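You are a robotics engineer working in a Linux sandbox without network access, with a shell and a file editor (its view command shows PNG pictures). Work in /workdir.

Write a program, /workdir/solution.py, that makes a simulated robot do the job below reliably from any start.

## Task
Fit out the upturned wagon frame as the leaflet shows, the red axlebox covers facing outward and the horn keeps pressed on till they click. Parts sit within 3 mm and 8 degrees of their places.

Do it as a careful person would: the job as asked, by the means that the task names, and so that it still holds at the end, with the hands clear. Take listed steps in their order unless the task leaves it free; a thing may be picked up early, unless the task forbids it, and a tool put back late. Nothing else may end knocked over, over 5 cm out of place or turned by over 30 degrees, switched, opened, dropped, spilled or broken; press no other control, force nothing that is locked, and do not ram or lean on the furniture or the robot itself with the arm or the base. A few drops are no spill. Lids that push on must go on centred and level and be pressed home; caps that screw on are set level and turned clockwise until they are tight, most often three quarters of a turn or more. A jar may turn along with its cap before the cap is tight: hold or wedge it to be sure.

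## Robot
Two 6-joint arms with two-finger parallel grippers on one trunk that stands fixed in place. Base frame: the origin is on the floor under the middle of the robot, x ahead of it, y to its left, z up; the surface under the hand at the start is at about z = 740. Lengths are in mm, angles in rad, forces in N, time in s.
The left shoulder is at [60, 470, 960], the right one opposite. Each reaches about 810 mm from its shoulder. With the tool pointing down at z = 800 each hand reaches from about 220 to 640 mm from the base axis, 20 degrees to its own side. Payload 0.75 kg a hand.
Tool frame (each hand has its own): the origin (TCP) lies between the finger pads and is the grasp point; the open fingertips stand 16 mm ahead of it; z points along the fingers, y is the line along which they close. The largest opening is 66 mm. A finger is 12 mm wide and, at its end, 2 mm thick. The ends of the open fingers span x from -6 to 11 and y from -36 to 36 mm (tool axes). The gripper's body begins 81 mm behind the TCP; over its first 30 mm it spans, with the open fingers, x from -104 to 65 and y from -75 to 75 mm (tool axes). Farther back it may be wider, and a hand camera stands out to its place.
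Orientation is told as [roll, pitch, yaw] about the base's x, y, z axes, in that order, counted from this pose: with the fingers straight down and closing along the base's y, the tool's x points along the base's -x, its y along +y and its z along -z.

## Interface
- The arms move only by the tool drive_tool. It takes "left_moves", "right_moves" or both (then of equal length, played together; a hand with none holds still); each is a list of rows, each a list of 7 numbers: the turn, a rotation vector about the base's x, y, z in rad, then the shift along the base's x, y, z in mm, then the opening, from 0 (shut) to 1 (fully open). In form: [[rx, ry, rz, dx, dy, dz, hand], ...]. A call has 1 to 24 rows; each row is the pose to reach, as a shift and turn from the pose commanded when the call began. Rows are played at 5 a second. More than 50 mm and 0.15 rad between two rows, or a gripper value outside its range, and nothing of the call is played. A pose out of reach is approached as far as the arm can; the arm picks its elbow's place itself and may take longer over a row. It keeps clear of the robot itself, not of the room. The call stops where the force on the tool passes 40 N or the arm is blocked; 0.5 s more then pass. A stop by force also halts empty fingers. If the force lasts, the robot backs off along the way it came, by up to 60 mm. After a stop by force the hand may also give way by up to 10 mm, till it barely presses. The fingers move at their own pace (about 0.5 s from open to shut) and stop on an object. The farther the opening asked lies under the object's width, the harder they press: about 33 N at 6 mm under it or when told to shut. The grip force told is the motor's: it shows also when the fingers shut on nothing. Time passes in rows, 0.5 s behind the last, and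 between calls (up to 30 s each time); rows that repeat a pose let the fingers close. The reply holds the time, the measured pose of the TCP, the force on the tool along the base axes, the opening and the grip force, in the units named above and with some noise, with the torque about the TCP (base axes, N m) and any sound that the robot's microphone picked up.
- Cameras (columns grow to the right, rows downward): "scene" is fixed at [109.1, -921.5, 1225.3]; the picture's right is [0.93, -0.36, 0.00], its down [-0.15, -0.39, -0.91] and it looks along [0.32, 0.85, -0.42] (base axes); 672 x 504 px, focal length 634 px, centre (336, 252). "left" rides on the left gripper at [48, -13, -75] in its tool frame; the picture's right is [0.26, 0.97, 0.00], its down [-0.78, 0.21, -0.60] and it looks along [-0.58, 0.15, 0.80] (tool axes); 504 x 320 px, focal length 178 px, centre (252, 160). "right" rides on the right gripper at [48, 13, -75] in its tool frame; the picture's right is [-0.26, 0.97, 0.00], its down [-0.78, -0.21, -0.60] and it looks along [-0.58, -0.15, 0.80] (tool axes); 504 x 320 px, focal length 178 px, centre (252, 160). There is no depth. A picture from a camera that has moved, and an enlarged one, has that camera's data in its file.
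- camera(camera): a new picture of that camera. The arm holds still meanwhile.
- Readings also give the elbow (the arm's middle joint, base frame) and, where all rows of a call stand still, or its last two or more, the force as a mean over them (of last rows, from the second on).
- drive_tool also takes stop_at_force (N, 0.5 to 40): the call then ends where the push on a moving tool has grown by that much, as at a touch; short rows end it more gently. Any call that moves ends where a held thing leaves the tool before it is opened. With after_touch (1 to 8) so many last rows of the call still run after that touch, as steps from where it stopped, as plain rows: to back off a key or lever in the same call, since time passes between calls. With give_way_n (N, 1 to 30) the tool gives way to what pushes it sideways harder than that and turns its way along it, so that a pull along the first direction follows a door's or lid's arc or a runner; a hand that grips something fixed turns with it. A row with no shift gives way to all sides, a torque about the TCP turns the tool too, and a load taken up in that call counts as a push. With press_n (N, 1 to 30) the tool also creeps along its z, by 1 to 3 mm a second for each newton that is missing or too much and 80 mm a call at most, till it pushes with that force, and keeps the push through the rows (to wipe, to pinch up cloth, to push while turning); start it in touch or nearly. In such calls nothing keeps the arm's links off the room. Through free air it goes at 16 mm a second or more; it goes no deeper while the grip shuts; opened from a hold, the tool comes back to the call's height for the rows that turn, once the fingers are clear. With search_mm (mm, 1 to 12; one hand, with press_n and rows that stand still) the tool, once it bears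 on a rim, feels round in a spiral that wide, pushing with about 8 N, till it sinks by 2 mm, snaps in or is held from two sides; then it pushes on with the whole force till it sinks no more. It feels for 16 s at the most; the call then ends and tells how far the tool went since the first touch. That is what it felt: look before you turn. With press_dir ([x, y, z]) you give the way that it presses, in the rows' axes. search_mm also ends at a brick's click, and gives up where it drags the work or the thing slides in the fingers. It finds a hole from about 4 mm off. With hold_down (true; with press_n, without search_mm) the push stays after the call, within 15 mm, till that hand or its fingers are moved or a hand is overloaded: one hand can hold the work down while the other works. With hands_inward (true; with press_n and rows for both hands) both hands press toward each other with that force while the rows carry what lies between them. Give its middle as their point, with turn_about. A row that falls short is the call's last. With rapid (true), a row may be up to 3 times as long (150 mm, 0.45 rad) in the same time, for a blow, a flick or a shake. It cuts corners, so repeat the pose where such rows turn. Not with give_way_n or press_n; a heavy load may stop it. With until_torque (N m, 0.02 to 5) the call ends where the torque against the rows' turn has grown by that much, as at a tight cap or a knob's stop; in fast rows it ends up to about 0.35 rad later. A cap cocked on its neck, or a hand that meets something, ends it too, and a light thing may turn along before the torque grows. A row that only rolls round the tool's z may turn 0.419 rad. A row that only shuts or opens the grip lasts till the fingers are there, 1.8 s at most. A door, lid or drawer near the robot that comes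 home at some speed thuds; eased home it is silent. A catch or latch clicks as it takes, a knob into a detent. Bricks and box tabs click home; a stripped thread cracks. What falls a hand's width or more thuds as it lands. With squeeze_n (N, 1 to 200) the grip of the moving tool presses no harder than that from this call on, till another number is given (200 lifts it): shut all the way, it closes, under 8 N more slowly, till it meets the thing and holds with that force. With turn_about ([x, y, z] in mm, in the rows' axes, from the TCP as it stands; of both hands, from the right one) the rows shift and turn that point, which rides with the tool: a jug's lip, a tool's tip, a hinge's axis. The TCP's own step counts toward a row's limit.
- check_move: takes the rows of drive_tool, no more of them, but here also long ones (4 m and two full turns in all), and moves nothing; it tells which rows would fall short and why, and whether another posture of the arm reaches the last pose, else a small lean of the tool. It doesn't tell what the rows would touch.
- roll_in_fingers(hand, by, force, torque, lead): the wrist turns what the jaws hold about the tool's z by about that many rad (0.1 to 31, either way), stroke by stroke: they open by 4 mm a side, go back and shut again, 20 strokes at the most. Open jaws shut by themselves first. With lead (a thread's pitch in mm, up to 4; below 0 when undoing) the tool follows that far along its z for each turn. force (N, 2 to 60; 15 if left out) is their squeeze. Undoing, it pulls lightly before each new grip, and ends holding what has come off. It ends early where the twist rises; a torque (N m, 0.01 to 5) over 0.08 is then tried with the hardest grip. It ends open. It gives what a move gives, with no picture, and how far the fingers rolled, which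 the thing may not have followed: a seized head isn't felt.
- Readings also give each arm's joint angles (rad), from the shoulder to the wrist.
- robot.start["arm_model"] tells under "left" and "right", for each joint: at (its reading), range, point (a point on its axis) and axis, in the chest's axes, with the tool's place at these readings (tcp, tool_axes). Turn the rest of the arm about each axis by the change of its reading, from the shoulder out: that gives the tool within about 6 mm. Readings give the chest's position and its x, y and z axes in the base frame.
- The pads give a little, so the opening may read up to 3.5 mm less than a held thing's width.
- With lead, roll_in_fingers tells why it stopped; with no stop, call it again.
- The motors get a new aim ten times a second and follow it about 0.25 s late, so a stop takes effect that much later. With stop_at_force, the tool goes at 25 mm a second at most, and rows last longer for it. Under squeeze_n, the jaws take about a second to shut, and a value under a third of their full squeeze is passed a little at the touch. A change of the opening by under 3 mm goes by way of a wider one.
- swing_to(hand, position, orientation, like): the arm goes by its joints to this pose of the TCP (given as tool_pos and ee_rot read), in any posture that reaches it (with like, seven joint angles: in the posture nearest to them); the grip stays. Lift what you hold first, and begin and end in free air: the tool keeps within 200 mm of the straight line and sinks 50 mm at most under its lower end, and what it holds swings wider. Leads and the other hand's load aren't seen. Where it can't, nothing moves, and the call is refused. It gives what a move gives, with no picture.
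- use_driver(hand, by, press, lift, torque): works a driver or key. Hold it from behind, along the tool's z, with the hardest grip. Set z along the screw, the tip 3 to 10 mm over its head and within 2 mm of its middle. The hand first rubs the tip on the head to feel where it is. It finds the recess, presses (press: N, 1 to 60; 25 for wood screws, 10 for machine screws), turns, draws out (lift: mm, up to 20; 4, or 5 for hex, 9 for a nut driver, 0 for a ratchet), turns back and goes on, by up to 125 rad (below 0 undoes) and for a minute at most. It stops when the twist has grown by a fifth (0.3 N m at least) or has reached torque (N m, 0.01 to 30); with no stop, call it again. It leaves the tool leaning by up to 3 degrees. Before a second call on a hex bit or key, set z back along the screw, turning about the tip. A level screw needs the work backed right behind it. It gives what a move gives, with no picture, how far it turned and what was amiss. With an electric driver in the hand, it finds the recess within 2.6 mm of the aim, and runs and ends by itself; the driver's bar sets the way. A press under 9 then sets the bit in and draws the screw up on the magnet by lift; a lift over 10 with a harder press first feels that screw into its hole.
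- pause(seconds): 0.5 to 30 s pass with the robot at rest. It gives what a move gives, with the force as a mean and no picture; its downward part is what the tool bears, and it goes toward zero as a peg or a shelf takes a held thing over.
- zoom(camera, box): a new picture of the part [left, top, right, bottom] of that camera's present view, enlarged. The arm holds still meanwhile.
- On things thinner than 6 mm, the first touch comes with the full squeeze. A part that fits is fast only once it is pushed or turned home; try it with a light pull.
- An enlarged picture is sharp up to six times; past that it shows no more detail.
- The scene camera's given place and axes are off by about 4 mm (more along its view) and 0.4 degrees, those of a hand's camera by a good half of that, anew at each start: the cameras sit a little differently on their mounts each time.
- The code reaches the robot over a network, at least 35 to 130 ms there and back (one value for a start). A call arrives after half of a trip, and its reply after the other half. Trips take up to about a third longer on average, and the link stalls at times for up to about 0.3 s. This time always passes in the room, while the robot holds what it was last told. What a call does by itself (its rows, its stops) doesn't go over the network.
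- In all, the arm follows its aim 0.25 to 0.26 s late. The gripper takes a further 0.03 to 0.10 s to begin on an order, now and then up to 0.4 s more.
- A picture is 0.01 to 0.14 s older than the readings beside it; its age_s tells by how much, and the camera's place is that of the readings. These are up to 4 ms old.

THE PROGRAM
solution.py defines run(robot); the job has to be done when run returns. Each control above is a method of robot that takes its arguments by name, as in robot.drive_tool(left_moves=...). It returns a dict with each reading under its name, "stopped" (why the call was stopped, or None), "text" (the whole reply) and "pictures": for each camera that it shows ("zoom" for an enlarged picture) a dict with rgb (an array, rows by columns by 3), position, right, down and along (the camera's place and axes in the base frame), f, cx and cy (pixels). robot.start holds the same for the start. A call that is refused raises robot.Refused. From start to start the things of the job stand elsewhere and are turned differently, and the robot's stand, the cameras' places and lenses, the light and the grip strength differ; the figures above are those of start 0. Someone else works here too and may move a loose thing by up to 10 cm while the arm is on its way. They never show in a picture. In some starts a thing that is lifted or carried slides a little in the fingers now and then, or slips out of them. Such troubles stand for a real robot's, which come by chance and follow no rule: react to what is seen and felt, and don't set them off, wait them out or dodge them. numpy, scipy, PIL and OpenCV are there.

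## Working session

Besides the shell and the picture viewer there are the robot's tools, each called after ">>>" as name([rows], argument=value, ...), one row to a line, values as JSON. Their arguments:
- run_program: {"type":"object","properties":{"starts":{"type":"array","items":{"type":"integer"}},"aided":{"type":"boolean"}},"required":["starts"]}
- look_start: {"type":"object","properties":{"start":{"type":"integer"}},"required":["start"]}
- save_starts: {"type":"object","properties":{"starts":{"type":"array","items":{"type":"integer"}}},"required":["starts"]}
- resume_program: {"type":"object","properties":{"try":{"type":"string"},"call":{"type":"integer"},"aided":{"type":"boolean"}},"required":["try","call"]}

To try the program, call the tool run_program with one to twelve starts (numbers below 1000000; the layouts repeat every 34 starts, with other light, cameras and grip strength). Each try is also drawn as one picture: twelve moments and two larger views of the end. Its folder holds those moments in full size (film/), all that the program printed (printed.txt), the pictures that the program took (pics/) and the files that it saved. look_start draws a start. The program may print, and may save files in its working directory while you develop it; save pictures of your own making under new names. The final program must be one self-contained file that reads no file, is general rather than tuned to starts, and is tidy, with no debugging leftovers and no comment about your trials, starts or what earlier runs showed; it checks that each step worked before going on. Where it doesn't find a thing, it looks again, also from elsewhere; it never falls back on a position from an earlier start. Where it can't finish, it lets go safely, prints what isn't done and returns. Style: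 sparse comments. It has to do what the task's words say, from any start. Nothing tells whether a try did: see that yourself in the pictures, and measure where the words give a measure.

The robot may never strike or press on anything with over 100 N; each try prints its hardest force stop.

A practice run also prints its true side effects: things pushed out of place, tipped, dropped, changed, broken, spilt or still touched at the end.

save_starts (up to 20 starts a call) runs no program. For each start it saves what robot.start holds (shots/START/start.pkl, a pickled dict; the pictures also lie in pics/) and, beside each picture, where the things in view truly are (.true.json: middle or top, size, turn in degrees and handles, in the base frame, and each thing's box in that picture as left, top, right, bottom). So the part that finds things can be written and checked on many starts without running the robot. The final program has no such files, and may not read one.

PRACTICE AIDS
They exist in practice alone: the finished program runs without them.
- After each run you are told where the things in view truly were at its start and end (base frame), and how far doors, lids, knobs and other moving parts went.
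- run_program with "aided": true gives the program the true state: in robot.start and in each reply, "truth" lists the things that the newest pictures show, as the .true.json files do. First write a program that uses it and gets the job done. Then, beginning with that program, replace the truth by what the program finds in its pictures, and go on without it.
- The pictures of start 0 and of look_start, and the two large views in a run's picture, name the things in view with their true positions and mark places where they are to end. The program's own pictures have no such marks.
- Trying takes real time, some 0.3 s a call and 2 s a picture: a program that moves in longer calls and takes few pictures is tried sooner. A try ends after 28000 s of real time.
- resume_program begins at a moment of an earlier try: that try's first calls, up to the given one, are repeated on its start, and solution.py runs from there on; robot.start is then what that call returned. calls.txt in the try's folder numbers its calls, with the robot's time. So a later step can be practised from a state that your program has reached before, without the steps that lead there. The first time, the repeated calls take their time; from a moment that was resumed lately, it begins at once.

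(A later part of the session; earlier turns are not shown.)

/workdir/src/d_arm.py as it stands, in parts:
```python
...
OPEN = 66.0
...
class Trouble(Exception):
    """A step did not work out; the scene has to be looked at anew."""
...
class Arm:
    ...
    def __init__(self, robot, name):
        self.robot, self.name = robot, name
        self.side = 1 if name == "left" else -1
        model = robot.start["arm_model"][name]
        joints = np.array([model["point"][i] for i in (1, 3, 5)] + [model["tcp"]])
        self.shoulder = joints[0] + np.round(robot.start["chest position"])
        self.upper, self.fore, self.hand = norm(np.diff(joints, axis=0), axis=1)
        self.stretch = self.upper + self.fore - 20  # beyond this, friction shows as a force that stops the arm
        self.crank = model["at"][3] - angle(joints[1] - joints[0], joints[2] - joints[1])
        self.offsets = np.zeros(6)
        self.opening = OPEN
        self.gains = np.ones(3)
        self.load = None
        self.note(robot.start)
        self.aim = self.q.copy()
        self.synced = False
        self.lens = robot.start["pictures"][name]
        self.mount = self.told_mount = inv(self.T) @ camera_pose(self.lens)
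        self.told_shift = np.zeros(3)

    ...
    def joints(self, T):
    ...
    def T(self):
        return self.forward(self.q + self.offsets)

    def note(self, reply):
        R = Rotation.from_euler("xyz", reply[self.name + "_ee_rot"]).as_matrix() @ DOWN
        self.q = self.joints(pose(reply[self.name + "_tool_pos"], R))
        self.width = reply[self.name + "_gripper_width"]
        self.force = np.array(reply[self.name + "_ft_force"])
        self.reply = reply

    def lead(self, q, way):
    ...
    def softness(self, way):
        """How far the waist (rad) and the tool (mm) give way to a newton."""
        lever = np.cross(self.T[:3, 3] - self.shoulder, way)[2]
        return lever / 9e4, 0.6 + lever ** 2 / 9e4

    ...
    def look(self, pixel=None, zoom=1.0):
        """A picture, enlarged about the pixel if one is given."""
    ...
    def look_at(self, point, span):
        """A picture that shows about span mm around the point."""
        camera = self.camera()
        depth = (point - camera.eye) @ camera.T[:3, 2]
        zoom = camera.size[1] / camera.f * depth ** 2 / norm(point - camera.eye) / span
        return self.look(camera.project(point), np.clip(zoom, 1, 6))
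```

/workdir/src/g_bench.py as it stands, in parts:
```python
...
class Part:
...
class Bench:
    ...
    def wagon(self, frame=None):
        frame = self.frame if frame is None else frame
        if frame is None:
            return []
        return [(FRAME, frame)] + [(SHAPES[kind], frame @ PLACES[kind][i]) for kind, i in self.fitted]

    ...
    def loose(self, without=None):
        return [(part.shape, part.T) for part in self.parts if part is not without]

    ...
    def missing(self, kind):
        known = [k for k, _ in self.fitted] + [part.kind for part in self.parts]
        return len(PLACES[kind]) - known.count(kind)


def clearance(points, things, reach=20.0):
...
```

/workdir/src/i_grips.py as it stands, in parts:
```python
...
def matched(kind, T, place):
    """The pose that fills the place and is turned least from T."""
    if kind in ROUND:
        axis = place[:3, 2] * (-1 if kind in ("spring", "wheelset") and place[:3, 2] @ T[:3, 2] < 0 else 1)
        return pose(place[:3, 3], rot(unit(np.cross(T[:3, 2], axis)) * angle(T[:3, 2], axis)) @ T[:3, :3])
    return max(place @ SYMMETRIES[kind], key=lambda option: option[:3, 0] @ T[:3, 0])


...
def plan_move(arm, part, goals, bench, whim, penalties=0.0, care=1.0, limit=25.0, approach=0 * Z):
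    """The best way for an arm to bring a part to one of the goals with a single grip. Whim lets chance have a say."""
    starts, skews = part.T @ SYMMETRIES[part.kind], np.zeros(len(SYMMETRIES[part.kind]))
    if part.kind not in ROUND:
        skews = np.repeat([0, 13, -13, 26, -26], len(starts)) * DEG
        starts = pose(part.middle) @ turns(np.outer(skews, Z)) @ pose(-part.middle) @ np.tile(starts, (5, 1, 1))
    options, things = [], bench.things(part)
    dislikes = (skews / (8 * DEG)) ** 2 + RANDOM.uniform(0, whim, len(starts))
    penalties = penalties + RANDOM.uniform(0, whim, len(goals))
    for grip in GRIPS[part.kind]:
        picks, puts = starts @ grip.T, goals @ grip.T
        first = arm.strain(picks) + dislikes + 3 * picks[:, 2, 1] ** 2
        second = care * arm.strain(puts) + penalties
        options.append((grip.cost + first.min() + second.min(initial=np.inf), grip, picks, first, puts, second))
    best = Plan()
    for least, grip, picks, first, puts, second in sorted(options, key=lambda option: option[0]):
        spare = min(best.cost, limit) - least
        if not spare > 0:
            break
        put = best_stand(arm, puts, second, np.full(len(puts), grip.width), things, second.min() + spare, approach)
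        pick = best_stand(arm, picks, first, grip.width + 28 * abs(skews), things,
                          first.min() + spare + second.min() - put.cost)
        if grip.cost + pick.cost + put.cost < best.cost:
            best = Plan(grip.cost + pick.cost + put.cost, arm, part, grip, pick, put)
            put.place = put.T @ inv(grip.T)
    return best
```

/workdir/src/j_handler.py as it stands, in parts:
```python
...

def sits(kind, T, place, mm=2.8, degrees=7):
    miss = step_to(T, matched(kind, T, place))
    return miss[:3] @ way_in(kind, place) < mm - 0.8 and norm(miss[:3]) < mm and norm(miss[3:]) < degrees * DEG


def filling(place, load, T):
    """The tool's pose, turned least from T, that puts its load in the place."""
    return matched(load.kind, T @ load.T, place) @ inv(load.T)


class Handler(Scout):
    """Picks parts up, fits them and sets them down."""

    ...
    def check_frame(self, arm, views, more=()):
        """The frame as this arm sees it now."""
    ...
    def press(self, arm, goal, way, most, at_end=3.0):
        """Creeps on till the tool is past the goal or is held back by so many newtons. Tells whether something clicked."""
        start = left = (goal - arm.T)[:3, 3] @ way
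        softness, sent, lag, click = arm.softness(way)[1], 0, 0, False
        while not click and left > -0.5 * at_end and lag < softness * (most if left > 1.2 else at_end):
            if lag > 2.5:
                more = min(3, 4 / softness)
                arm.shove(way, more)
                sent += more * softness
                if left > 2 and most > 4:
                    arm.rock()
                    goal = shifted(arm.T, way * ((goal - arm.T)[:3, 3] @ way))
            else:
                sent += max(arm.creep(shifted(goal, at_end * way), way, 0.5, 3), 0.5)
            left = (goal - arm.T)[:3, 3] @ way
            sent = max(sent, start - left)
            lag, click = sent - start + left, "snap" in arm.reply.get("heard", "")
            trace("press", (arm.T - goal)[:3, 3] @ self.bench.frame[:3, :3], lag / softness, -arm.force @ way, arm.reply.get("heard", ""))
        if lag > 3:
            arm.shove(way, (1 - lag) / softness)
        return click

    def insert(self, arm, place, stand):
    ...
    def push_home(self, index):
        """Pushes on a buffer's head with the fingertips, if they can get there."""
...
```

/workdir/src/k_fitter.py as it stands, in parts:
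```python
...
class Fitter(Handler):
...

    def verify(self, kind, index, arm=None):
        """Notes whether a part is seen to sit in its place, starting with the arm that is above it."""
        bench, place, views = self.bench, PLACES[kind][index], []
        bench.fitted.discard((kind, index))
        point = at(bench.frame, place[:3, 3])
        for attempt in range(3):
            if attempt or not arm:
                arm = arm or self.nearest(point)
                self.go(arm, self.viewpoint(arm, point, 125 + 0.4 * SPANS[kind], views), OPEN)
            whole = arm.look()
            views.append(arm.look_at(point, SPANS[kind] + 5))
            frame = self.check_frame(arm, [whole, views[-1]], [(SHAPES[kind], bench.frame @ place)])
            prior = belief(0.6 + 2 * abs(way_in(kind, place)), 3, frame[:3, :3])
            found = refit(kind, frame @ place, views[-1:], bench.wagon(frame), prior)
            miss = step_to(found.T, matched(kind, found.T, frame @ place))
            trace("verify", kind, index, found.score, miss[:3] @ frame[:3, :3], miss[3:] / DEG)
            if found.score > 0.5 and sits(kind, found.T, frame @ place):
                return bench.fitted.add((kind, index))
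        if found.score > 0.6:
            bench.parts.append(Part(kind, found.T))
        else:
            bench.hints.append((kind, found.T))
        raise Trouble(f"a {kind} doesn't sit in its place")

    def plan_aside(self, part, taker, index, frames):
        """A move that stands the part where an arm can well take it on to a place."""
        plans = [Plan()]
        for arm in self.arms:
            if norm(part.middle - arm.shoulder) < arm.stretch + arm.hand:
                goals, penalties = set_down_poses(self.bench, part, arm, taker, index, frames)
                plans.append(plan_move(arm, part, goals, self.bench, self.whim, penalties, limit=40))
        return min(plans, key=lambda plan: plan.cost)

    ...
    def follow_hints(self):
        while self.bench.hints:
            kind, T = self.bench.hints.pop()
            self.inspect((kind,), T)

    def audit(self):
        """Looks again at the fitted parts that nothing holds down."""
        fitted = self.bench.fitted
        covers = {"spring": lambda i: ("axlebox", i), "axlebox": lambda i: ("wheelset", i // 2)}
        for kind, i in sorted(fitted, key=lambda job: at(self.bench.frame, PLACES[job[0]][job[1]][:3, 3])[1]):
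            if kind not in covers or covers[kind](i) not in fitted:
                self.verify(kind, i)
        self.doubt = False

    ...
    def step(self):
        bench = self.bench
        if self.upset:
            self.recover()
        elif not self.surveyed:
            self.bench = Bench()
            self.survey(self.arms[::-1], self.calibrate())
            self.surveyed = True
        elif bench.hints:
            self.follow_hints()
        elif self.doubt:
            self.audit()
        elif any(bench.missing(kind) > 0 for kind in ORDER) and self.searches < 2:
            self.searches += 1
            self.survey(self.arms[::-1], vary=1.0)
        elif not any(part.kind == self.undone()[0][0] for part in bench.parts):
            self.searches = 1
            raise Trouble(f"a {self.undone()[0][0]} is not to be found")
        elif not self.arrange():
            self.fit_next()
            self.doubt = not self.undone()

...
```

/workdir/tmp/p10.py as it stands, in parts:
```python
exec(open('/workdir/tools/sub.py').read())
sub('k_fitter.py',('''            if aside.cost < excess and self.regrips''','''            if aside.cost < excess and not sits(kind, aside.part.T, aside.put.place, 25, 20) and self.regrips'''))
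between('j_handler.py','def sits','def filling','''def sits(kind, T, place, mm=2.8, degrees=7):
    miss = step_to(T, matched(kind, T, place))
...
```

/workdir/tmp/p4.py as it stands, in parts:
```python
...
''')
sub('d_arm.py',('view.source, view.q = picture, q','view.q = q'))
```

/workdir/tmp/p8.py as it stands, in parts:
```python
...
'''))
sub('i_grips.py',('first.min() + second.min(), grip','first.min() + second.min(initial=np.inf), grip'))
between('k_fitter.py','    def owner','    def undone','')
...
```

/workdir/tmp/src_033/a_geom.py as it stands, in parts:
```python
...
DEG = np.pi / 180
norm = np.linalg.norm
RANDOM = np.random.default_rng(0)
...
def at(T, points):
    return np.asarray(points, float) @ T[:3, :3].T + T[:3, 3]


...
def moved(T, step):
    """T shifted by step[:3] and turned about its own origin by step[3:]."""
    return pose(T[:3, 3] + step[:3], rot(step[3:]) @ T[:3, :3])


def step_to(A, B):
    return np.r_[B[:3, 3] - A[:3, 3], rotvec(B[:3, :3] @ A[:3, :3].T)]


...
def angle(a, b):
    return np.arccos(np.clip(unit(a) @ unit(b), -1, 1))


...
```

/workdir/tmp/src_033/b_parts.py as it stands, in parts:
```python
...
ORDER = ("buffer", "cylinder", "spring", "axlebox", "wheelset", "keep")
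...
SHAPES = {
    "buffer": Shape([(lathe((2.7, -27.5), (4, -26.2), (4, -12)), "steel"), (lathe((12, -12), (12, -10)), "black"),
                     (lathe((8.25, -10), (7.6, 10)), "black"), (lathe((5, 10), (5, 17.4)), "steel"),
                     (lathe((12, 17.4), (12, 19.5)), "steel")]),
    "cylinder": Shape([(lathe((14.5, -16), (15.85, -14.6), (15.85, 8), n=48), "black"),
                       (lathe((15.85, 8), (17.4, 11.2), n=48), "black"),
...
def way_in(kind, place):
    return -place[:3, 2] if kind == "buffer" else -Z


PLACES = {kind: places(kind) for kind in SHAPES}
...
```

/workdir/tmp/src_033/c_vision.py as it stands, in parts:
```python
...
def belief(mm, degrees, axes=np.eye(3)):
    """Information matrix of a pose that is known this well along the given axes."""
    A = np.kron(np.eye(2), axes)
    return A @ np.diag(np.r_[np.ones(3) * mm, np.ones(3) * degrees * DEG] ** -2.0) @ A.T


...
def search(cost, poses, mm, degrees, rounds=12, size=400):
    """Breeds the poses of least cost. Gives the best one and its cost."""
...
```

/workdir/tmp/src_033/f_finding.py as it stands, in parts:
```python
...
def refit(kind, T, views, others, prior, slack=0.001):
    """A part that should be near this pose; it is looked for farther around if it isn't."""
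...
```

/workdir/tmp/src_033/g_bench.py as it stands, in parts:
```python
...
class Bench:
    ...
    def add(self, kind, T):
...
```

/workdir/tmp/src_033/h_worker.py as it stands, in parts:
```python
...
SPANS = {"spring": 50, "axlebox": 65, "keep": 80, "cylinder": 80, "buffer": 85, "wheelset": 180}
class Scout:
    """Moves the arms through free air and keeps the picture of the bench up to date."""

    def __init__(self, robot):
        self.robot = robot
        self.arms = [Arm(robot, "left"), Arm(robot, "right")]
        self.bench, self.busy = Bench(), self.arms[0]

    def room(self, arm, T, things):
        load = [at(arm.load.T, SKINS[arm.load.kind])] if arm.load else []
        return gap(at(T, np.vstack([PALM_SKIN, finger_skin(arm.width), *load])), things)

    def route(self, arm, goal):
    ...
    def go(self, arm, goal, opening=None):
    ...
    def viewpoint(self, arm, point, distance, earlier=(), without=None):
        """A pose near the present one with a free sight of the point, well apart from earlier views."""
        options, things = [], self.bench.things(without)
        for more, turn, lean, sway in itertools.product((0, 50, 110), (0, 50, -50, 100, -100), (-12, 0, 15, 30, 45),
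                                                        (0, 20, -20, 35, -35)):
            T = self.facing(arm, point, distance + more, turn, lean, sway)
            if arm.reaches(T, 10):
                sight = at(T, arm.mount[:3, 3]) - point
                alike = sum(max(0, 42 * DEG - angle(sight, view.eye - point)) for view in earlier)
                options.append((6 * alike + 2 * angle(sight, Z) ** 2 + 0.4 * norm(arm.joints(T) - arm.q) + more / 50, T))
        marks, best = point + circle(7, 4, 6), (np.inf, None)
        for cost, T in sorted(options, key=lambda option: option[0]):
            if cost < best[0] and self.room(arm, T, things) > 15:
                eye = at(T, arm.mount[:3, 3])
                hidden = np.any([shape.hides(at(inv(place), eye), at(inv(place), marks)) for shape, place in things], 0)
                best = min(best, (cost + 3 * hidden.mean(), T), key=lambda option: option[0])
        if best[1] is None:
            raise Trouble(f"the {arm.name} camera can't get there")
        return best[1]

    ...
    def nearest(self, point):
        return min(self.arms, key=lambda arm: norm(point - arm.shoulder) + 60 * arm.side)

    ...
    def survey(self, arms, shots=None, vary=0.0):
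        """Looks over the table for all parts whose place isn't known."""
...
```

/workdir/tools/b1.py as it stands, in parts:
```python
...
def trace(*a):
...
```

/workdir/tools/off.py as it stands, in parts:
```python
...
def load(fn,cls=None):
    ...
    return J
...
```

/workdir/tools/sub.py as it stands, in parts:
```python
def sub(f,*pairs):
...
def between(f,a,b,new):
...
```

```bash
cd /workdir && cat src/f_finding.py; cat tools/t.sh tools/tru.py tools/sub.py tools/off.py; ls runs | tail -30
```

```text
# ---------------------------------------------------------------- finding things

def lattice(x, y, z):
    return box(np.atleast_1d(x), np.atleast_1d(y), np.atleast_1d(z))


def mirrored(*groups):
    return np.vstack([group * [s, t, 1] for group in groups for s, t in SIGNS])


FRAME_MARKS = {
    "red": mirrored(lattice((115, 123), (12, 45, 75), 34)),
    "wood": mirrored(lattice((40, 70, 98), (12, 38), 6), lattice(12, 36, 6)),
    "grey": mirrored(lattice((15, 50, 105), (62, 70), 22), lattice(27, (15, 40), 15)),
    "green": mirrored(lattice((30, 110), 112, 0), lattice(155, (20, 75), 0)),
}
BOARD_MARKS = {
    "wood": mirrored(lattice((30, 90, 145), 105, 10), lattice(145, (20, 60), 10)),
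    "green": mirrored(lattice((30, 90, 145), 118, 5), lattice(158, (20, 60, 105), 5)),
}
LEAFLET_MARKS = {
    "white": np.vstack([lattice(0, np.linspace(-205, 205, 9), (8, 297)),
                        lattice(0, (-205, 205), (60, 120, 180, 240))]) @ rot(29 * DEG * Y).T,
    "green black": np.vstack([lattice(0, np.linspace(-205, 205, 9), (-8, 313)),
                              lattice(0, (-221, 221), (20, 90, 160, 230))]) @ rot(29 * DEG * Y).T,
}


def spot_frame(views, poses, loose=0.0):
    """The frame, by its paints and then by its edges. Loose is for a camera whose pose is not yet known well."""
    T, cost = search(paint_cost(views, FRAME_MARKS, 25), poses, (14, 14, 10 * loose), (3 * loose, 3 * loose, 8))
    prior = belief((20, 20, 0.5 + 20 * loose), (0.15 + 6 * loose, 0.15 + 6 * loose, 10))
    starts = [T, *scatter(np.array([T] * 3), 3 * np.array([1, 1, loose]), 2 * np.array([loose, loose, 1]))]
    return max((fit(FRAME, start, views, prior=prior, reaches=(8, 5, 3, 2)) for start in starts), key=lambda f: f.score)


def spot_board(views, side):
    poses = strewn(1500, (500, 360 * side, TABLE), (140, 180, 0), (-0.7, 0.7))
    T, cost = search(paint_cost(views, BOARD_MARKS, 40), poses, (12, 12, 0), (0, 0, 5), size=150)
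    return T if cost < 0.25 else None


def spot_leaflet(views):
    poses = strewn(1500, (700, 0, TABLE), (130, 300, 0), (-0.7, 0.7))
    T, cost = search(paint_cost(views, LEAFLET_MARKS, 60), poses, (15, 15, 0), (0, 0, 5), size=150)
    return T if cost < 0.3 else None


def table_grid(height, lift, step=3.0):
    cells = np.stack(np.meshgrid(np.arange(220, 860, step), np.arange(-700, 700, step), [0.0]), -1)[:, :, 0]
    cells[..., 2] = height(cells) + lift
    return cells


def vote(views, cells, masks):
    """For a grid of points, the share of the views in whose masks they lie. The last mask tells what a view shows."""
    votes = 0
    for view in views:
        u = view.project(cells)
        steep = (view.eye - cells)[..., 2] > 0.55 * norm(view.eye - cells, axis=2)
        votes += sample(np.float32(masks(view)), u) * (view.shows(u) & steep)[..., None]
    return votes[..., :-1] / (votes[..., -1:] + 0.3)


def spot_wheelsets(views, bench):
    """Wheelsets that stand on their wheels: a steel bar between two red discs."""
    def masks(view):
        shown = view.free & ~view.covered(bench.wagon() + [(LEAFLET, bench.leaflet)], 2.0)
        return np.dstack([view.mask("grey white"), view.mask("red"), shown]) & shown[..., None]

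    cells = table_grid(bench.height, 31)
    steel, red = cv2.split(cv2.GaussianBlur(vote(views, cells, masks), (0, 0), 0.7))
    middles = cells[(steel > 0.25) & (bench.inside(cells) > 10)]
    yaws = np.arange(0, 180, 6) * DEG

    def along(votes, x, y):
        offsets = np.vstack([lattice(x, y, 0) @ about_z(yaw).T for yaw in yaws])
        u = (middles[:, None, :2] + offsets[:, :2] - cells[0, 0, :2]) / 3
        return sample(votes, u).reshape(len(middles), len(yaws), -1).mean(2)

    found = []
    if len(middles):
        discs = np.minimum(*(along(red, x, (-19, -12, 12, 19)) for x in (-46, 46)))
        scores = (along(steel, range(-30, 31, 10), 0) - along(steel, (-15, 0, 15), (-18, 18))) * np.sqrt(discs)
        while scores.max() > 0.17:
            i, k = np.unravel_index(scores.argmax(), scores.shape)
            found.append(pose(middles[i], about_z(yaws[k]) @ rot(90 * DEG * Y)))
            scores[norm(middles - middles[i], axis=1) < 45] = 0
    return found


FAMILIES = (("spring",), ("axlebox",), ("keep", "cylinder", "buffer"))


def families(view, wooden, ignored, grow=3.0):
    """The pixels that look like each family of parts, and last those that could show one."""
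    a, b, _ = view.hues
    wood, redness = view.mask("wood"), a + 0.85 * b
    usual = np.median(redness[wood]) if wood.mean() > 0.15 else 0.03
    shiny = (redness > usual + 0.045) & (a > 0.2) & (b < -0.12) | wood & ~view.covered(wooden, 4.0)
    masks = np.dstack([view.mask("blue"), view.mask("bronze") | shiny, view.mask("black grey white"), view.free])
    return masks & (view.free & ~view.covered(ignored, grow))[..., None]


def away_from(view, point):
    """Each pixel's distance from a point in mm, and the pixels to a mm there."""
    middle = view.project(point)
    scale = norm(view.project(point + view.T[:3, 0]) - middle)
    y, x = np.ogrid[:view.size[1], :view.size[0]]
    return np.hypot(x - middle[0], y - middle[1]) / scale, scale


def blob(view, mask, point, radius):
    """The part of the mask that hangs together near the point."""
    away, scale = away_from(view, point)
    mask = cv2.morphologyEx(np.uint8(mask), cv2.MORPH_OPEN, np.ones((3, 3))) > 0
    joined = cv2.dilate(np.uint8(mask), np.ones((int(2.5 * scale) + 1,) * 2))
    _, labels = cv2.connectedComponents(joined)
    weights = np.bincount(labels[mask], np.exp(-(away[mask] / radius) ** 2), 1)
    return mask & (labels == weights.argmax()) & (weights.max() > 4 * scale ** 2)


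def filled(mask):
    """The mask's convex hull."""
    mask = np.uint8(mask)
    return (cv2.fillConvexPoly(mask, cv2.convexHull(cv2.findNonZero(mask)), 1) if mask.any() else mask) > 0


def likeness(kind, T):
    """Numbers that are equal for poses in which a part looks much the same."""
    x, y, z = T[:3, :3].T
    either = {"spring": z, "wheelset": z, "keep": x}.get(kind, 0 * z)
    return np.r_[np.outer(either, either).ravel(), z * (not either.any()), y * (kind == "axlebox")]


def distinct(kind, poses, apart):
    marks, kept = np.array([likeness(kind, T) for T in poses]), []
    for i in range(len(poses)):
        if (norm(marks[kept] - marks[i], axis=1) > apart).all():
            kept.append(i)
    return kept


SILHOUETTES = dict(SHAPES, buffer=Shape([(solid.corners, solid.paint) for solid in SHAPES["buffer"].solids[:4]]))
CUBE = sorted(Rotation.create_group("O").as_matrix(), key=lambda R: -R[2, 2])
RESTING = {kind: poses[distinct(kind, poses, 0.1)] for kind in SHAPES
           for poses in [np.array([pose(-(SHAPES[kind].hull @ R[2]).min() * Z, about_z(a * DEG) @ R)
                                   for R in CUBE for a in (0, 22.5, 45, 67.5)])]}


def share_on(solids, T, views, masks):
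    """From -1 to 1: whether the masks' pixels lie on these solids of a part."""
    hits, total = 0, 15
    for view, mask in zip(views, masks):
        eye, rays = at(inv(T), view.eye), view.rays(2 * np.argwhere(mask[::2, ::2].T)) @ T[:3, :3]
        hits += 2 * np.isfinite([solid.entry(eye, rays, 0.6) for solid in solids]).any(0).sum() - len(rays)
        total += len(rays)
    return hits / total


def cover_bonus(kind, T, views):
    """Nothing if the red near an axlebox is where this pose has its cover, else less."""
    if kind != "axlebox":
        return 0
    masks = [view.mask("red") & (away_from(view, T[:3, 3])[0] < 17) for view in views]
    return 0.27 * (share_on(SHAPES[kind].solids[2:3], T, views, masks) - 0.8)


def right_way_up(T, views, blockers):
    """A keep, rolled so that its bolts are where the pictures have bright spots on it."""
    keep, masks = SHAPES["keep"], []
    for view in views:
        body, near = (view.covered([(keep, T)], grow, step=2) for grow in (-0.5, 2.5))
        light = view.hues[2]
        masks.append(near & view.mask("black grey white") & (light > 1.15 * np.quantile(np.r_[light[body], 255], 0.75)))
    rolls = [fit(keep, T @ pose(R=rot(a * DEG * X)), views, blockers, reaches=(4, 2), slack=0.2) for a in (0, 90, 180, 270)]
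    return max(rolls, key=lambda found: found.score + 0.15 * share_on(keep.solids[1:], found.T, views, masks))


def silhouette(view, family, point, bench, others):
    """The extent of the part near the point."""
    masks = families(view, bench.wooden(), others, 1.0)
    mask, shown = masks[..., family], masks[..., 3]
    if family == 1:
        mask = mask | view.mask("red")
    if family == 2:
        light = view.hues[2]
        tops = view.covered([(BOARD_TOP, T) for T in bench.boards.values()] + [(FLOOR, bench.frame)])
        for ground, paint in ((tops, "wood"), (~tops, "green")):
            if view.mask(paint).mean() > 0.05:
                mask = mask | ground & (light < 0.45 * np.median(light[view.mask(paint)]))
        inside = bench.inside(view.on_level(np.indices(view.size).T, TABLE))
        table = ndimage.binary_erosion(filled(ndimage.binary_opening(view.mask("green"), iterations=2)), iterations=3)
        shown = shown & (table & (inside > -10) | (inside > 20))
        shown &= tops | ~view.covered(bench.wooden(), 1.5) | masks[..., 2] & (light > 40)
    return extent(view, blob(view, mask & shown, point, 12), ~shown)


def locate(kinds, views, point, bench, others):
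    """The kind and pose of the part that the views show near the point, and a score."""
    family = next(i for i, members in enumerate(FAMILIES) if kinds[0] in members)
    extents = [silhouette(view, family, point, bench, others) for view in views]
    if min(valid.mean() for _, valid in extents) < 0.3:
        return None, Fit(pose(point))
    options = []
    for kind in kinds:
        poses = RESTING[kind].copy()
        poses[:, :3, 3] += [*point[:2], bench.height(point)]
        poses, misses = fit_outline(SILHOUETTES[kind], poses, views, extents, belief((15, 15, 5), 12))
        order = np.argsort(misses)
        own = [(misses[i] - cover_bonus(kind, poses[i], views), kind, poses[i])
               for i in order[distinct(kind, poses[order], 0.25)][:20]]
        options += sorted(own, key=lambda option: option[0])[:max(8 // len(kinds), 4)]
    options.sort(key=lambda option: option[0])
    if family == 0:
        return "spring", Fit(options[0][2], 1 - 0.7 * options[0][0])
    results, blockers = [], [(*other, 0.5) for other in others]
    for miss, kind, T in options:
        if miss < options[0][0] + 0.5 or max(found.score for _, found in results) < 0.55:
            results.append((kind, fit(SHAPES[kind], T, views, blockers, reaches=(14, 9, 6, 4, 2), slack=0.2, gap=4)))
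    for _ in range(10):
        kind, best = max(results, key=lambda result: result[1].score)
        if best.score > 0.68:
            break
        T = scatter(best.T[None], 1.2, 4)[0]
        results.append((kind, fit(SHAPES[kind], T, views, blockers, reaches=(9, 6, 4, 2), slack=0.4, gap=4)))
    if kind == "keep":
        return kind, right_way_up(best.T, views, blockers)
    for kind, found in results:
        found.score += cover_bonus(kind, found.T, views) - 0.08 * (found.T[2, 2] < -0.7)
    return max(results, key=lambda result: result[1].score)


def refit_spring(T, view, others, prior):
    """The score tells how well the blue patch fills the spring's shape."""
    hidden = view.covered([*view.fingers, *others], 0.4, norm(T[:3, 3] - view.eye) + 6, step=2)
    hidden |= ~view.covered([(SHAPES["spring"], T)], 4.5)
    mask = ndimage.binary_opening(PAINTS["blue"](*view.hues) & ~hidden, np.ones((3, 3)))
    if not mask.any():
        return Fit(T)
    T = fit_outline(SHAPES["spring"], T[None], [view], [extent(view, mask, hidden)], 4 * prior)[0][0]
    patch = filled(mask)[~hidden]
    shape = view.covered([(SHAPES["spring"], T)], step=2)[~hidden]
    return Fit(T, (patch & shape).sum() ** 3 / (shape.sum() ** 2 * patch.sum() + 1))


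def refit(kind, T, views, others, prior, slack=0.001):
    """A part that should be near this pose; it is looked for farther around if it isn't."""
    if kind == "spring":
        return refit_spring(T, views[-1], others, prior)
    spread = np.diag(np.linalg.inv(prior)) ** 0.5
    blockers = [(*other, 0.2) for other in others]
    scale = max(view.f / norm(T[:3, 3] - view.eye) for view in views)
    reaches = np.geomspace(max(3 * scale, 6), 2, 4)

    def merit(found):
        step = step_to(T, found.T)
        return found.score - 0.015 * min(step @ prior @ step, 6)

    best = Fit(T)
    for start in [T, *scatter(np.array([T] * 12), 1.5 * spread[:3], 1.5 * spread[3:] / DEG)]:
        best = max(best, fit(SHAPES[kind], start, views, blockers, prior, reaches, anchor=T, slack=slack), key=merit)
        if merit(best) > 0.64:
            break
    return best


def clues(views, bench):
    """A grid over the table, and how strongly the views show each family of parts there."""
    cells, ignored = table_grid(bench.height, 8), bench.known()
    votes = vote(views, cells, lambda view: families(view, bench.wooden(), ignored)) * np.float32([2.2, 1.3, 1])
    votes[bench.inside(cells) < 0] = 0
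    votes[bench.inside(cells) < 12, 2] = 0
    return cells, cv2.GaussianBlur(votes, (0, 0), 1.7)


def table_outline(views):
    """The sides of the table top, as lines."""
    cells = np.stack(np.meshgrid(np.arange(150, 950, 4.0), np.arange(-800, 800, 4.0), [TABLE]), -1)[:, :, 0]
    votes = np.zeros(cells.shape[:2])
    for view in views:
        u = view.project(cells)
        votes += sample(np.float32(2.0 * view.mask("green") - view.free), u) * view.shows(u)
    blobs, _ = ndimage.label(ndimage.binary_opening(votes > 0, iterations=1))
    sizes = np.bincount(blobs.ravel())
    return ConvexHull(cells[(blobs > 0) & (sizes[blobs] > 300)][:, :2]).equations
#!/bin/bash
# t.sh RUN a b : trace lines for calls a..b
awk -v a=$2 -v b=$3 '$1>=a && $1<=b {$2=""; print}' /workdir/runs/$1/trace.txt | cut -c1-${4:-120}
# tru.py RUN name : changes in the true places of things with that name
import pickle,sys,numpy as np
L=pickle.load(open(f'/workdir/runs/{sys.argv[1]}/log.pkl','rb')); seen=[]
a,b=(int(sys.argv[3]),int(sys.argv[4])) if len(sys.argv)>3 else (0,1e9)
for l in L:
    for x in l['rep'].get('truth') or []:
        if sys.argv[2] in x['name']:
            c=np.array(x['centre'])
            if all(np.linalg.norm(c-s)>2.5 for s in seen):
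                seen.append(c)
                if a<=l['n']<=b: print(l['n'],x['name'],c,x['yaw'],x['tilt'])
def sub(f,*pairs):
    f=f if '/' in f else '/workdir/src/'+f; s=open(f).read()
    for a,b in pairs:
        assert a in s,(f,a); s=s.replace(a,b)
    open(f,'w').write(s)
def between(f,a,b,new):
    f=f if '/' in f else '/workdir/src/'+f; s=open(f).read(); i=s.index(a); j=s.index(b,i+1) if b else len(s)
    open(f,'w').write(s[:i]+new+s[j:])
exec(open('/workdir/tools/dev.py').read())
def trace(*a): print(*a)
class R0: Refused=KeyboardInterrupt
def load(fn,cls=None):
    S=pickle.load(open('/workdir/runs/'+fn+'.pkl','rb')); r=R0(); r.start=S['start']; J=(cls or Fitter)(r)
    for A,d in zip(J.arms,S['arms']):
        A.__dict__.update(d); A.load=A.load and Part(*A.load[:2])
    J.__dict__.update(S.get('own',dict(surveyed=True))); J.busy=J.arms[S.get('busy',1)]; J.bench.__dict__.update(S['bench']); P=[]
    for d in J.bench.parts: P.append(Part(d['kind'],d['T'])); P[-1].__dict__.update(d)
    J.bench.parts=P; J.bench.stalls=J.bench.stalls or [p.T for p in P if p.kind=="wheelset"]
    return J
def plan_view(B,frames=(),marks=(),txt=''):
    s=2.4; im=np.full((int(700/s),int(1300/s),3),40,np.uint8); px=lambda p:(int((650-p[1])/s),int((880-p[0])/s))
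    xs=np.arange(880,180,-s)[:im.shape[0]];ys=np.arange(650,-650,-s)[:im.shape[1]]
    G=np.stack([*np.meshgrid(xs,ys,indexing='ij')],-1); im[B.inside(G)>0]=(60,90,60)
    poly=lambda P,c:cv2.polylines(im,[cv2.convexHull(np.array([px(p) for p in P]))],True,c)
    for y in(470,-470): cv2.circle(im,px((60,y)),int(540/s),(120,120,120),1)
    for sh,T in B.fixtures(): poly(at(T,sh.hull),(150,200,220))
    for k,F in enumerate([B.frame,*frames]): poly(at(F,rim(125,78)),[(0,0,255),(0,255,255),(255,255,0),(255,0,255)][k%4])
    for p in B.parts: poly(at(p.T,p.shape.hull),{'spring':(255,150,0),'axlebox':(0,165,255)}.get(p.kind,(255,255,255)))
    for m in marks: cv2.circle(im,px(m),7,(0,0,255),1)
    cv2.putText(im,txt,(4,16),0,.5,(255,255,255),1); return im
def states(run): return sorted(int(os.path.basename(f)[1:-4]) for f in glob.glob(f'/workdir/runs/{run}/S*.pkl'))
def lines(run,key): return [(int(l.split()[0]),l.strip()) for l in open(f'/workdir/runs/{run}/trace.txt') if key in l]
_L={}
def getlog(run):
    if run not in _L:
        L=pickle.load(open(f'/workdir/runs/{run}/log.pkl','rb')); E=[l for l in L if l['name'] in('camera','zoom')]
        F=[f for f in sorted(glob.glob(f'/workdir/runs/{run}/pics/*.png'),key=lambda f:int(os.path.basename(f).split('_')[0])) if not os.path.basename(f).startswith('000_')]
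        for e,f in zip(E,F[len(F)-len(E):]): e['file']=f
        _L[run]={l['n']:l for l in L}
    return _L[run]
def getview(run,n):
    e=getlog(run)[n]; p=dict(list(e['pics'].values())[0]); p['rgb']=cv2.imread(e['file'])[:,:,::-1].copy()
    v=View(p,e['cam'],fingers_at(e['tool'],e['width']),e['gains']); v.tool=e['tool']; v.source=p; v.q=e['q']; return v
023_start9
024_start9
025_start9
026_start9
027_start9
028_start9
029_start0
029_start15
029_start4
029_start9
030_start4
031_start0
031_start10
031_start15
031_start4
031_start9
032_start1
032_start10
032_start11
032_start12
032_start13
033_start1
033_start10
033_start11
033_start12
033_start2
033_start3
033_start5
033_start6
033_start7
```

```bash
cd /workdir && ls runs/033_start2 | grep -v '^S' ; cat runs/033_start2/printed.txt | cut -c1-400 | head; for r in 1 2 3 10 11 12; do echo $r $(ls runs/033_start$r | grep '^S' | sed 's/S//;s/.pkl//' | sort -n | tail -4); done; grep verify runs/033_start2/trace.txt | tail -12; du -sh runs; df -h /workdir | tail -1
```

```text
calls.txt
film
film.png
log.pkl
pics
printed.txt
solution.py
trace.txt
All parts are fitted.
510 626s the spring has been moved; 1568 1833s the frame can't be gripped; 1572 1837s the frame can't be gripped; 1576 1840s the frame can't be gripped; 1580 1844s the frame can't be gripped; 1584 1848s the frame can't be gripped; 1587 1851s the frame can't be gripped; 1796 2130s a buffer doesn't sit in its place; 1810 2147s a buffer doesn't sit in its place; 2021 2380s a buffer doesn't sit in its
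cpu 131 rss 361
1 2848 2875 2924 2969
2 2072 2107 2151 2190
3 1758 1763 1800 1839
10 1401 1425 1430 1469
11 1370 1398 1403 1442
12 1689 1721 1754 1787
2194 2550s verify buffer 1 0.73 [-1.6 -0.3 1.3] [-3.5 -0.8 0.1]
2197 2553s verify buffer 0 0.76 [-1.4 0.0 1.3] [-3.3 -0.8 0.5]
2200 2555s verify keep 1 0.75 [-0.1 0.1 0.6] [0.7 -0.4 0.3]
2203 2556s verify wheelset 0 0.72 [-0.5 1.5 0.3] [-0.1 0.5 0.3]
2206 2558s verify keep 0 0.80 [-0.3 -0.0 0.3] [-1.0 0.5 0.1]
2210 2566s verify cylinder 0 0.87 [-0.6 -0.9 3.4] [0.9 1.2 -0.0]
2213 2568s verify cylinder 0 0.64 [-0.3 -0.1 1.2] [-1.9 1.1 0.0]
2216 2571s verify keep 3 0.70 [-0.2 -0.1 0.8] [0.8 0.3 -0.3]
2219 2573s verify wheelset 1 0.79 [0.1 0.3 0.5] [-0.1 0.3 -0.3]
2222 2574s verify keep 2 0.66 [0.1 0.3 0.6] [1.6 -2.3 0.5]
2225 2576s verify buffer 3 0.77 [1.0 -0.1 0.8] [4.6 1.1 0.3]
2228 2578s verify buffer 2 0.78 [1.2 0.1 1.0] [5.3 1.2 0.4]
4.5G	runs
/dev/vda        252G  6.0G   76G   8% /
```

```bash
cd /workdir && for r in 1 3 10 11 12; do echo == $r; grep "verify buffer" runs/033_start$r/trace.txt | cut -c1-100; done
```

```text
== 1
326 406s verify buffer 3 0.81 [1.2 0.1 2.0] [3.5 3.1 -0.0]
365 450s verify buffer 2 0.78 [1.3 0.0 2.0] [3.6 3.3 -0.4]
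714 954s verify buffer 0 0.71 [-1.3 0.2 1.6] [0.6 4.2 0.2]
753 994s verify buffer 1 0.67 [-1.3 -0.3 0.7] [0.5 3.6 -0.3]
1764 2198s verify buffer 1 0.79 [-1.3 -0.3 1.7] [-5.0 -0.5 0.0]
1767 2199s verify buffer 0 0.80 [-1.9 0.0 1.3] [-5.5 -0.6 0.1]
1795 2227s verify buffer 3 0.77 [3.3 -0.3 1.1] [3.0 0.3 0.1]
1798 2232s verify buffer 3 0.68 [2.5 0.2 1.3] [5.4 0.5 0.3]
1801 2235s verify buffer 3 0.77 [3.0 0.5 1.9] [4.4 0.4 -0.2]
1810 2252s verify buffer 1 0.77 [-1.4 -0.3 1.5] [-4.4 -0.4 0.4]
1813 2254s verify buffer 0 0.76 [-2.4 0.1 1.0] [-3.8 -0.4 0.5]
1816 2258s verify buffer 0 0.77 [-1.8 0.0 1.4] [-5.0 -0.5 -0.2]
1845 2291s verify buffer 2 0.79 [2.5 -0.1 1.4] [3.0 0.3 -0.2]
1848 2295s verify buffer 2 0.65 [1.7 -0.0 1.2] [5.2 0.5 0.3]
2831 3246s verify buffer 0 0.79 [-1.6 -0.2 1.5] [-1.7 1.3 -1.1]
2837 3250s verify buffer 1 0.86 [-2.2 -0.3 1.2] [-4.3 3.3 -0.4]
2840 3254s verify buffer 1 0.81 [-2.1 0.2 1.0] [-4.1 3.1 -0.9]
2843 3259s verify buffer 1 0.65 [-3.2 -0.3 0.7] [0.5 -0.4 -1.9]
2851 3268s verify buffer 0 0.80 [-1.3 -0.1 1.5] [-3.4 2.6 -0.7]
2872 3284s verify buffer 2 0.73 [1.4 0.1 0.7] [3.6 -2.8 -0.1]
2924 3347s verify buffer 3 0.74 [1.1 0.1 2.0] [3.6 -2.7 -0.9]
2969 3394s verify buffer 1 0.75 [-1.4 -0.3 1.1] [-2.5 1.9 0.1]
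2972 3395s verify buffer 0 0.79 [-1.3 0.1 1.6] [-3.8 2.9 0.1]
2978 3401s verify buffer 1 0.84 [-1.0 -0.1 1.2] [-3.9 3.0 0.1]
2996 3414s verify buffer 2 0.71 [1.4 0.1 0.7] [3.5 -2.7 -0.0]
3003 3425s verify buffer 3 0.70 [0.8 0.2 2.3] [3.3 -2.5 -0.3]
== 3
432 517s verify buffer 3 0.81 [1.3 0.6 1.7] [-2.7 2.7 -1.3]
478 565s verify buffer 2 0.67 [1.4 0.2 1.1] [-2.4 2.4 0.2]
534 631s verify buffer 1 0.80 [-1.3 0.5 1.8] [2.7 -2.8 1.6]
587 686s verify buffer 0 0.74 [-1.3 0.2 1.3] [2.7 -2.7 0.9]
1378 1616s verify buffer 3 0.70 [1.3 -0.1 1.5] [-3.8 2.2 0.1]
1381 1618s verify buffer 2 0.76 [0.9 -0.1 1.9] [-4.6 2.6 -0.3]
1400 1634s verify buffer 1 0.53 [-0.1 0.3 0.3] [1.0 -0.5 -0.2]
1404 1643s verify buffer 0 0.75 [-1.5 -0.1 1.9] [3.3 -1.9 -0.1]
1591 1905s verify buffer 2 0.76 [1.0 0.1 1.0] [-4.2 -2.6 0.1]
1594 1907s verify buffer 3 0.65 [1.9 0.2 1.2] [-3.1 -1.9 1.0]
1621 1933s verify buffer 0 0.73 [-3.6 0.3 1.4] [1.9 1.2 0.8]
1624 1937s verify buffer 0 0.76 [-3.4 0.0 1.4] [3.3 2.1 -0.2]
1627 1942s verify buffer 0 0.83 [-2.6 0.5 1.1] [5.1 3.2 0.2]
1636 1958s verify buffer 2 0.67 [1.4 0.2 1.8] [-1.2 -0.7 0.5]
1639 1959s verify buffer 3 0.72 [1.8 0.4 1.6] [-2.7 -1.7 0.8]
1667 1985s verify buffer 1 0.77 [-2.3 -0.1 1.4] [3.2 2.0 -0.0]
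1670 1988s verify buffer 1 0.72 [-1.7 0.5 2.0] [4.4 2.8 0.3]
1714 2030s verify buffer 0 0.74 [-1.2 -0.0 1.4] [3.2 2.0 -0.3]
1718 2037s verify buffer 2 0.67 [1.3 0.2 1.9] [-1.8 -1.2 0.5]
1721 2039s verify buffer 3 0.71 [1.9 0.4 1.5] [-2.3 -1.5 0.9]
1749 2064s verify buffer 0 0.75 [-1.4 0.2 1.3] [2.4 1.5 0.2]
1752 2066s verify buffer 1 0.80 [-2.5 -0.2 1.0] [3.0 1.9 -0.1]
1755 2070s verify buffer 1 0.79 [-1.9 0.6 2.1] [4.8 3.0 0.4]
1758 2076s verify buffer 1 0.76 [-2.5 -0.1 1.0] [3.6 2.3 -0.0]
1767 2090s verify buffer 2 0.67 [1.4 0.2 1.6] [-1.5 -0.9 0.5]
1770 2092s verify buffer 3 0.72 [1.8 0.4 1.5] [-2.9 -1.8 0.9]
1800 2128s verify buffer 0 0.79 [-1.4 0.1 1.3] [2.7 1.7 0.2]
1839 2164s verify buffer 1 0.74 [-1.2 0.0 1.1] [2.6 1.6 0.4]
1843 2172s verify buffer 2 0.71 [1.1 0.2 1.8] [-3.3 -2.1 0.4]
1846 2173s verify buffer 3 0.74 [1.8 0.4 1.5] [-2.6 -1.6 0.9]
1876 2209s verify buffer 0 0.78 [-1.5 0.2 1.3] [2.5 1.6 0.2]
1879 2210s verify buffer 1 0.81 [-1.1 0.1 1.4] [2.8 1.7 0.5]
== 10
297 368s verify buffer 2 0.80 [1.2 -0.3 1.5] [4.3 -0.8 0.8]
338 415s verify buffer 3 0.78 [1.1 -0.4 1.4] [4.5 -0.8 0.9]
464 594s verify buffer 0 0.70 [-1.8 0.2 0.3] [-1.6 2.7 0.4]
510 650s verify buffer 1 0.70 [-1.5 -0.4 0.8] [-1.3 2.2 -0.1]
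1472 1821s verify buffer 1 0.70 [-1.1 -0.3 1.8] [-5.2 -0.5 0.2]
1475 1823s verify buffer 0 0.51 [-0.6 0.3 -0.5] [1.4 0.1 1.5]
1504 1855s verify buffer 3 0.78 [2.1 -0.2 1.2] [3.3 0.3 0.1]
1508 1862s verify buffer 3 0.81 [1.8 -0.0 1.3] [4.8 0.5 0.2]
1511 1867s verify buffer 2 0.81 [1.8 -0.1 1.6] [3.5 0.3 -0.2]
== 11
326 399s verify buffer 0 0.85 [-1.3 -0.3 1.9] [-2.9 3.3 -0.1]
374 450s verify buffer 2 0.75 [1.6 -0.2 1.7] [2.8 -3.1 0.7]
417 501s verify buffer 1 0.70 [-1.4 -0.4 1.2] [-2.1 2.4 -0.4]
457 539s verify buffer 3 0.72 [1.3 0.1 1.6] [2.9 -3.2 -0.3]
1445 1668s verify buffer 1 0.78 [-1.4 -0.2 1.3] [-5.4 -0.3 -0.1]
1448 1669s verify buffer 0 0.82 [-1.2 -0.1 1.6] [-5.3 -0.3 -0.0]
1473 1692s verify buffer 3 0.80 [2.2 -0.2 1.1] [2.9 0.2 0.2]
1476 1698s verify buffer 3 0.76 [1.7 0.1 1.0] [5.0 0.3 0.2]
1479 1703s verify buffer 2 0.82 [1.7 -0.1 1.3] [5.2 0.3 -0.0]
== 12
630 718s verify buffer 2 0.76 [1.4 -0.0 1.3] [4.4 1.3 -0.2]
668 758s verify buffer 3 0.83 [1.1 -0.1 1.6] [4.7 1.4 -0.2]
858 1003s verify buffer 0 0.78 [-1.2 -0.1 1.5] [-4.5 -0.9 -0.3]
1169 1401s verify buffer 1 0.81 [-1.3 0.2 1.9] [-4.0 -0.5 -0.0]
1790 2040s verify buffer 1 0.79 [-1.3 -0.3 1.3] [-4.8 -0.6 0.1]
1793 2041s verify buffer 0 0.80 [-1.2 -0.1 1.6] [-5.2 -0.6 0.1]
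1817 2059s verify buffer 3 0.83 [1.3 -0.3 1.6] [4.8 0.6 0.1]
1820 2062s verify buffer 2 0.79 [1.5 -0.1 1.5] [5.3 0.6 -0.0]
```

```bash
cd /workdir && cat > tmp/ed.py <<'EOF'
exec(open('/workdir/tools/sub.py').read())
between('j_handler.py','def sits(','def filling(','''def sits(kind, T, place, mm=2.8, degrees=7):
    miss = step_to(T, matched(kind, T, place))
    return norm(miss[:3]) < mm and norm(miss[3:]) < degrees * DEG


def at_rest(kind, place):
    """The pose that a part takes in its place: a buffer droops in its hole."""
    out = place[:3, 2]
    return moved(place, np.r_[1.2 * out - 1.5 * Z, 4.5 * DEG * np.cross(Z, out)]) if kind == "buffer" else place


''')
between('k_fitter.py','    def verify(','    def plan_aside(','''    def verify(self, kind, index, arm=None):
        """Notes whether a part is seen to sit in its place, starting with the arm that is above it."""
        bench, place, views = self.bench, at_rest(kind, PLACES[kind][index]), []
        bench.fitted.discard((kind, index))
        point = at(bench.frame, place[:3, 3])
        for attempt in range(4):
            if attempt or not arm:
                arm = arm or self.nearest(point)
                self.go(arm, self.viewpoint(arm, point, 125 + 0.4 * SPANS[kind], views), OPEN)
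            whole = arm.look()
            views.append(arm.look_at(point, SPANS[kind] + 5))
            frame = self.check_frame(arm, [whole, views[-1]], [(SHAPES[kind], bench.frame @ place)])
            prior = belief(0.6 + 2 * abs(way_in(kind, place)), 1.5 if kind == "buffer" else 3, frame[:3, :3])
            found = refit(kind, frame @ place, views[-1:], bench.wagon(frame), prior)
            proud = (frame @ place - found.T)[:3, 3] @ way_in(kind, frame @ place)
            trace("verify", kind, index, found.score, (frame @ place - found.T)[:3, 3] @ frame[:3, :3], step_to(found.T, matched(kind, found.T, frame @ place))[3:] / DEG)
            if kind == "buffer" and proud > 0.55 + 0.15 * attempt:
                if found.score > 0.5 and sits(kind, found.T, frame @ place, 9, 12) and attempt < 3:
                    arm, views = self.push_home(index) or arm, []
            elif found.score > 0.5 and sits(kind, found.T, frame @ place) and proud < 2:
                return bench.fitted.add((kind, index))
        if found.score > 0.6 and clearance(found.T[None, :3, 3], bench.loose()) > 0:
            bench.parts.append(Part(kind, found.T))
        else:
            bench.hints.append((kind, found.T))
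        raise Trouble(f"a {kind} doesn't sit in its place")

''')
sub('k_fitter.py',('''            self.searches += 1
            self.survey(self.arms[::-1], vary=1.0)
''','''            self.searches += 1
            self.search()
'''),('''    def audit(self):''','''    def search(self):
        """Looks for lost parts, first in the places that they were last brought to."""
        bench = self.bench
        for kind, index in sorted({job for job, _ in self.attempts} - bench.fitted):
            if bench.missing(kind) > 0:
                with suppress(Trouble):
                    self.verify(kind, index)
                self.follow_hints()
        if any(bench.missing(kind) > 0 for kind in ORDER):
            self.survey(self.arms[::-1], vary=1.0)

    def audit(self):'''))
sub('h_worker.py',('''    """Moves the arms through free air and keeps the picture of the bench up to date."""
''','''    """Moves the arms through free air and keeps the picture of the bench up to date."""

    whim = 0.0  # how much of a say chance has in choices, so that what has failed is tried another way
'''),('''                options.append((6 * alike + 2 * angle(sight, Z) ** 2 + 0.4 * norm(arm.joints(T) - arm.q) + more / 50, T))
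''','''                cost = 6 * alike + 2 * angle(sight, Z) ** 2 + 0.4 * norm(arm.joints(T) - arm.q) + more / 50
                options.append((cost + RANDOM.uniform(0, 0.4 * self.whim), T))
'''))
sub('i_grips.py',(" with a single grip. Whim lets chance have a say."," with a single grip."))
sub('d_arm.py',('''        self.load = None
        self.note(robot.start)''','''        self.load, self.clicks = None, 0
        self.note(robot.start)'''),('''        self.reply = reply
''','''        self.clicks += "snap" in reply.get("heard", "")
        self.reply = reply
'''))
sub('j_handler.py',('''        softness, sent, lag, click = arm.softness(way)[1], 0, 0, False
        while not click and''','''        softness, sent, lag, clicks = arm.softness(way)[1], 0, 0, arm.clicks
        while arm.clicks == clicks and'''),('''            lag, click = sent - start + left, "snap" in arm.reply.get("heard", "")
''','''            lag = sent - start + left
'''),('''        return click
''','''        return arm.clicks > clicks
'''))
EOF
python tmp/ed.py; cat tools/stats.py; python - <<'EOF'
import pickle,glob,collections
C=collections.Counter()
for f in glob.glob('/workdir/runs/033_start*/log.pkl'):
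    for l in pickle.load(open(f,'rb')):
        h=l['rep'].get('heard')
        if h: C[(f.split('/')[-2],repr(h))]+=1
print(sorted(C.items()))
EOF
```

```text
import sys,re,numpy as np,collections
np.set_printoptions(precision=2,suppress=True,linewidth=170)
S=collections.defaultdict(list)
vec=lambda l:[np.array(m.split(),float) for m in re.findall(r'\[([^\]]*)\]',l)]
for r in sys.argv[1:]:
    cur=None
    for l in open(f'{r}/trace.txt'):
        w=l.split()
        if w[2]=='plan' and w[5]!='inf': cur=dict(kind=w[3],lu=0,pr=0,t0=int(w[1][:-1]),ih=[],sc=[],at=r[-7:]+':'+w[0]); last=''
        if not cur: continue
        if w[2]=='lined': cur['lu']+=1
        if w[2]=='press' and last=='lined': cur['pr']+=1
        if w[2]=='in': cur['ih'].append(np.concatenate(vec(l))); cur['sc'].append(float(w[4]))
        if w[2] in('verify','TROUBLE'):
            cur['t']=int(w[1][:-1])-cur['t0']
            if cur['lu']: S[cur['kind']].append(cur)
            cur=None
        last=w[2]
for k,C in S.items():
    ih=np.array([x for c in C for x in c['ih'][1:]])
    print(k,len(C),'lineups',np.bincount([c['lu'] for c in C]),'presses',np.bincount([c['pr'] for c in C]),'t %.0f'%np.mean([c['t'] for c in C]),'score',np.quantile([s for c in C for s in c['sc']],[0,.05,.5]),'\n   jitter90',np.quantile(abs(ih),.9,axis=0),[c['at'] for c in C if c['pr']>1])
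[(('033_start1', "'snap'"), 4), (('033_start10', "'snap'"), 4), (('033_start11', "'snap'"), 4), (('033_start12', "'snap'"), 4), (('033_start2', "'snap'"), 4), (('033_start3', "'snap'"), 4), (('033_start5', "'thud, thud'"), 1), (('033_start6', "'snap'"), 3)]
```

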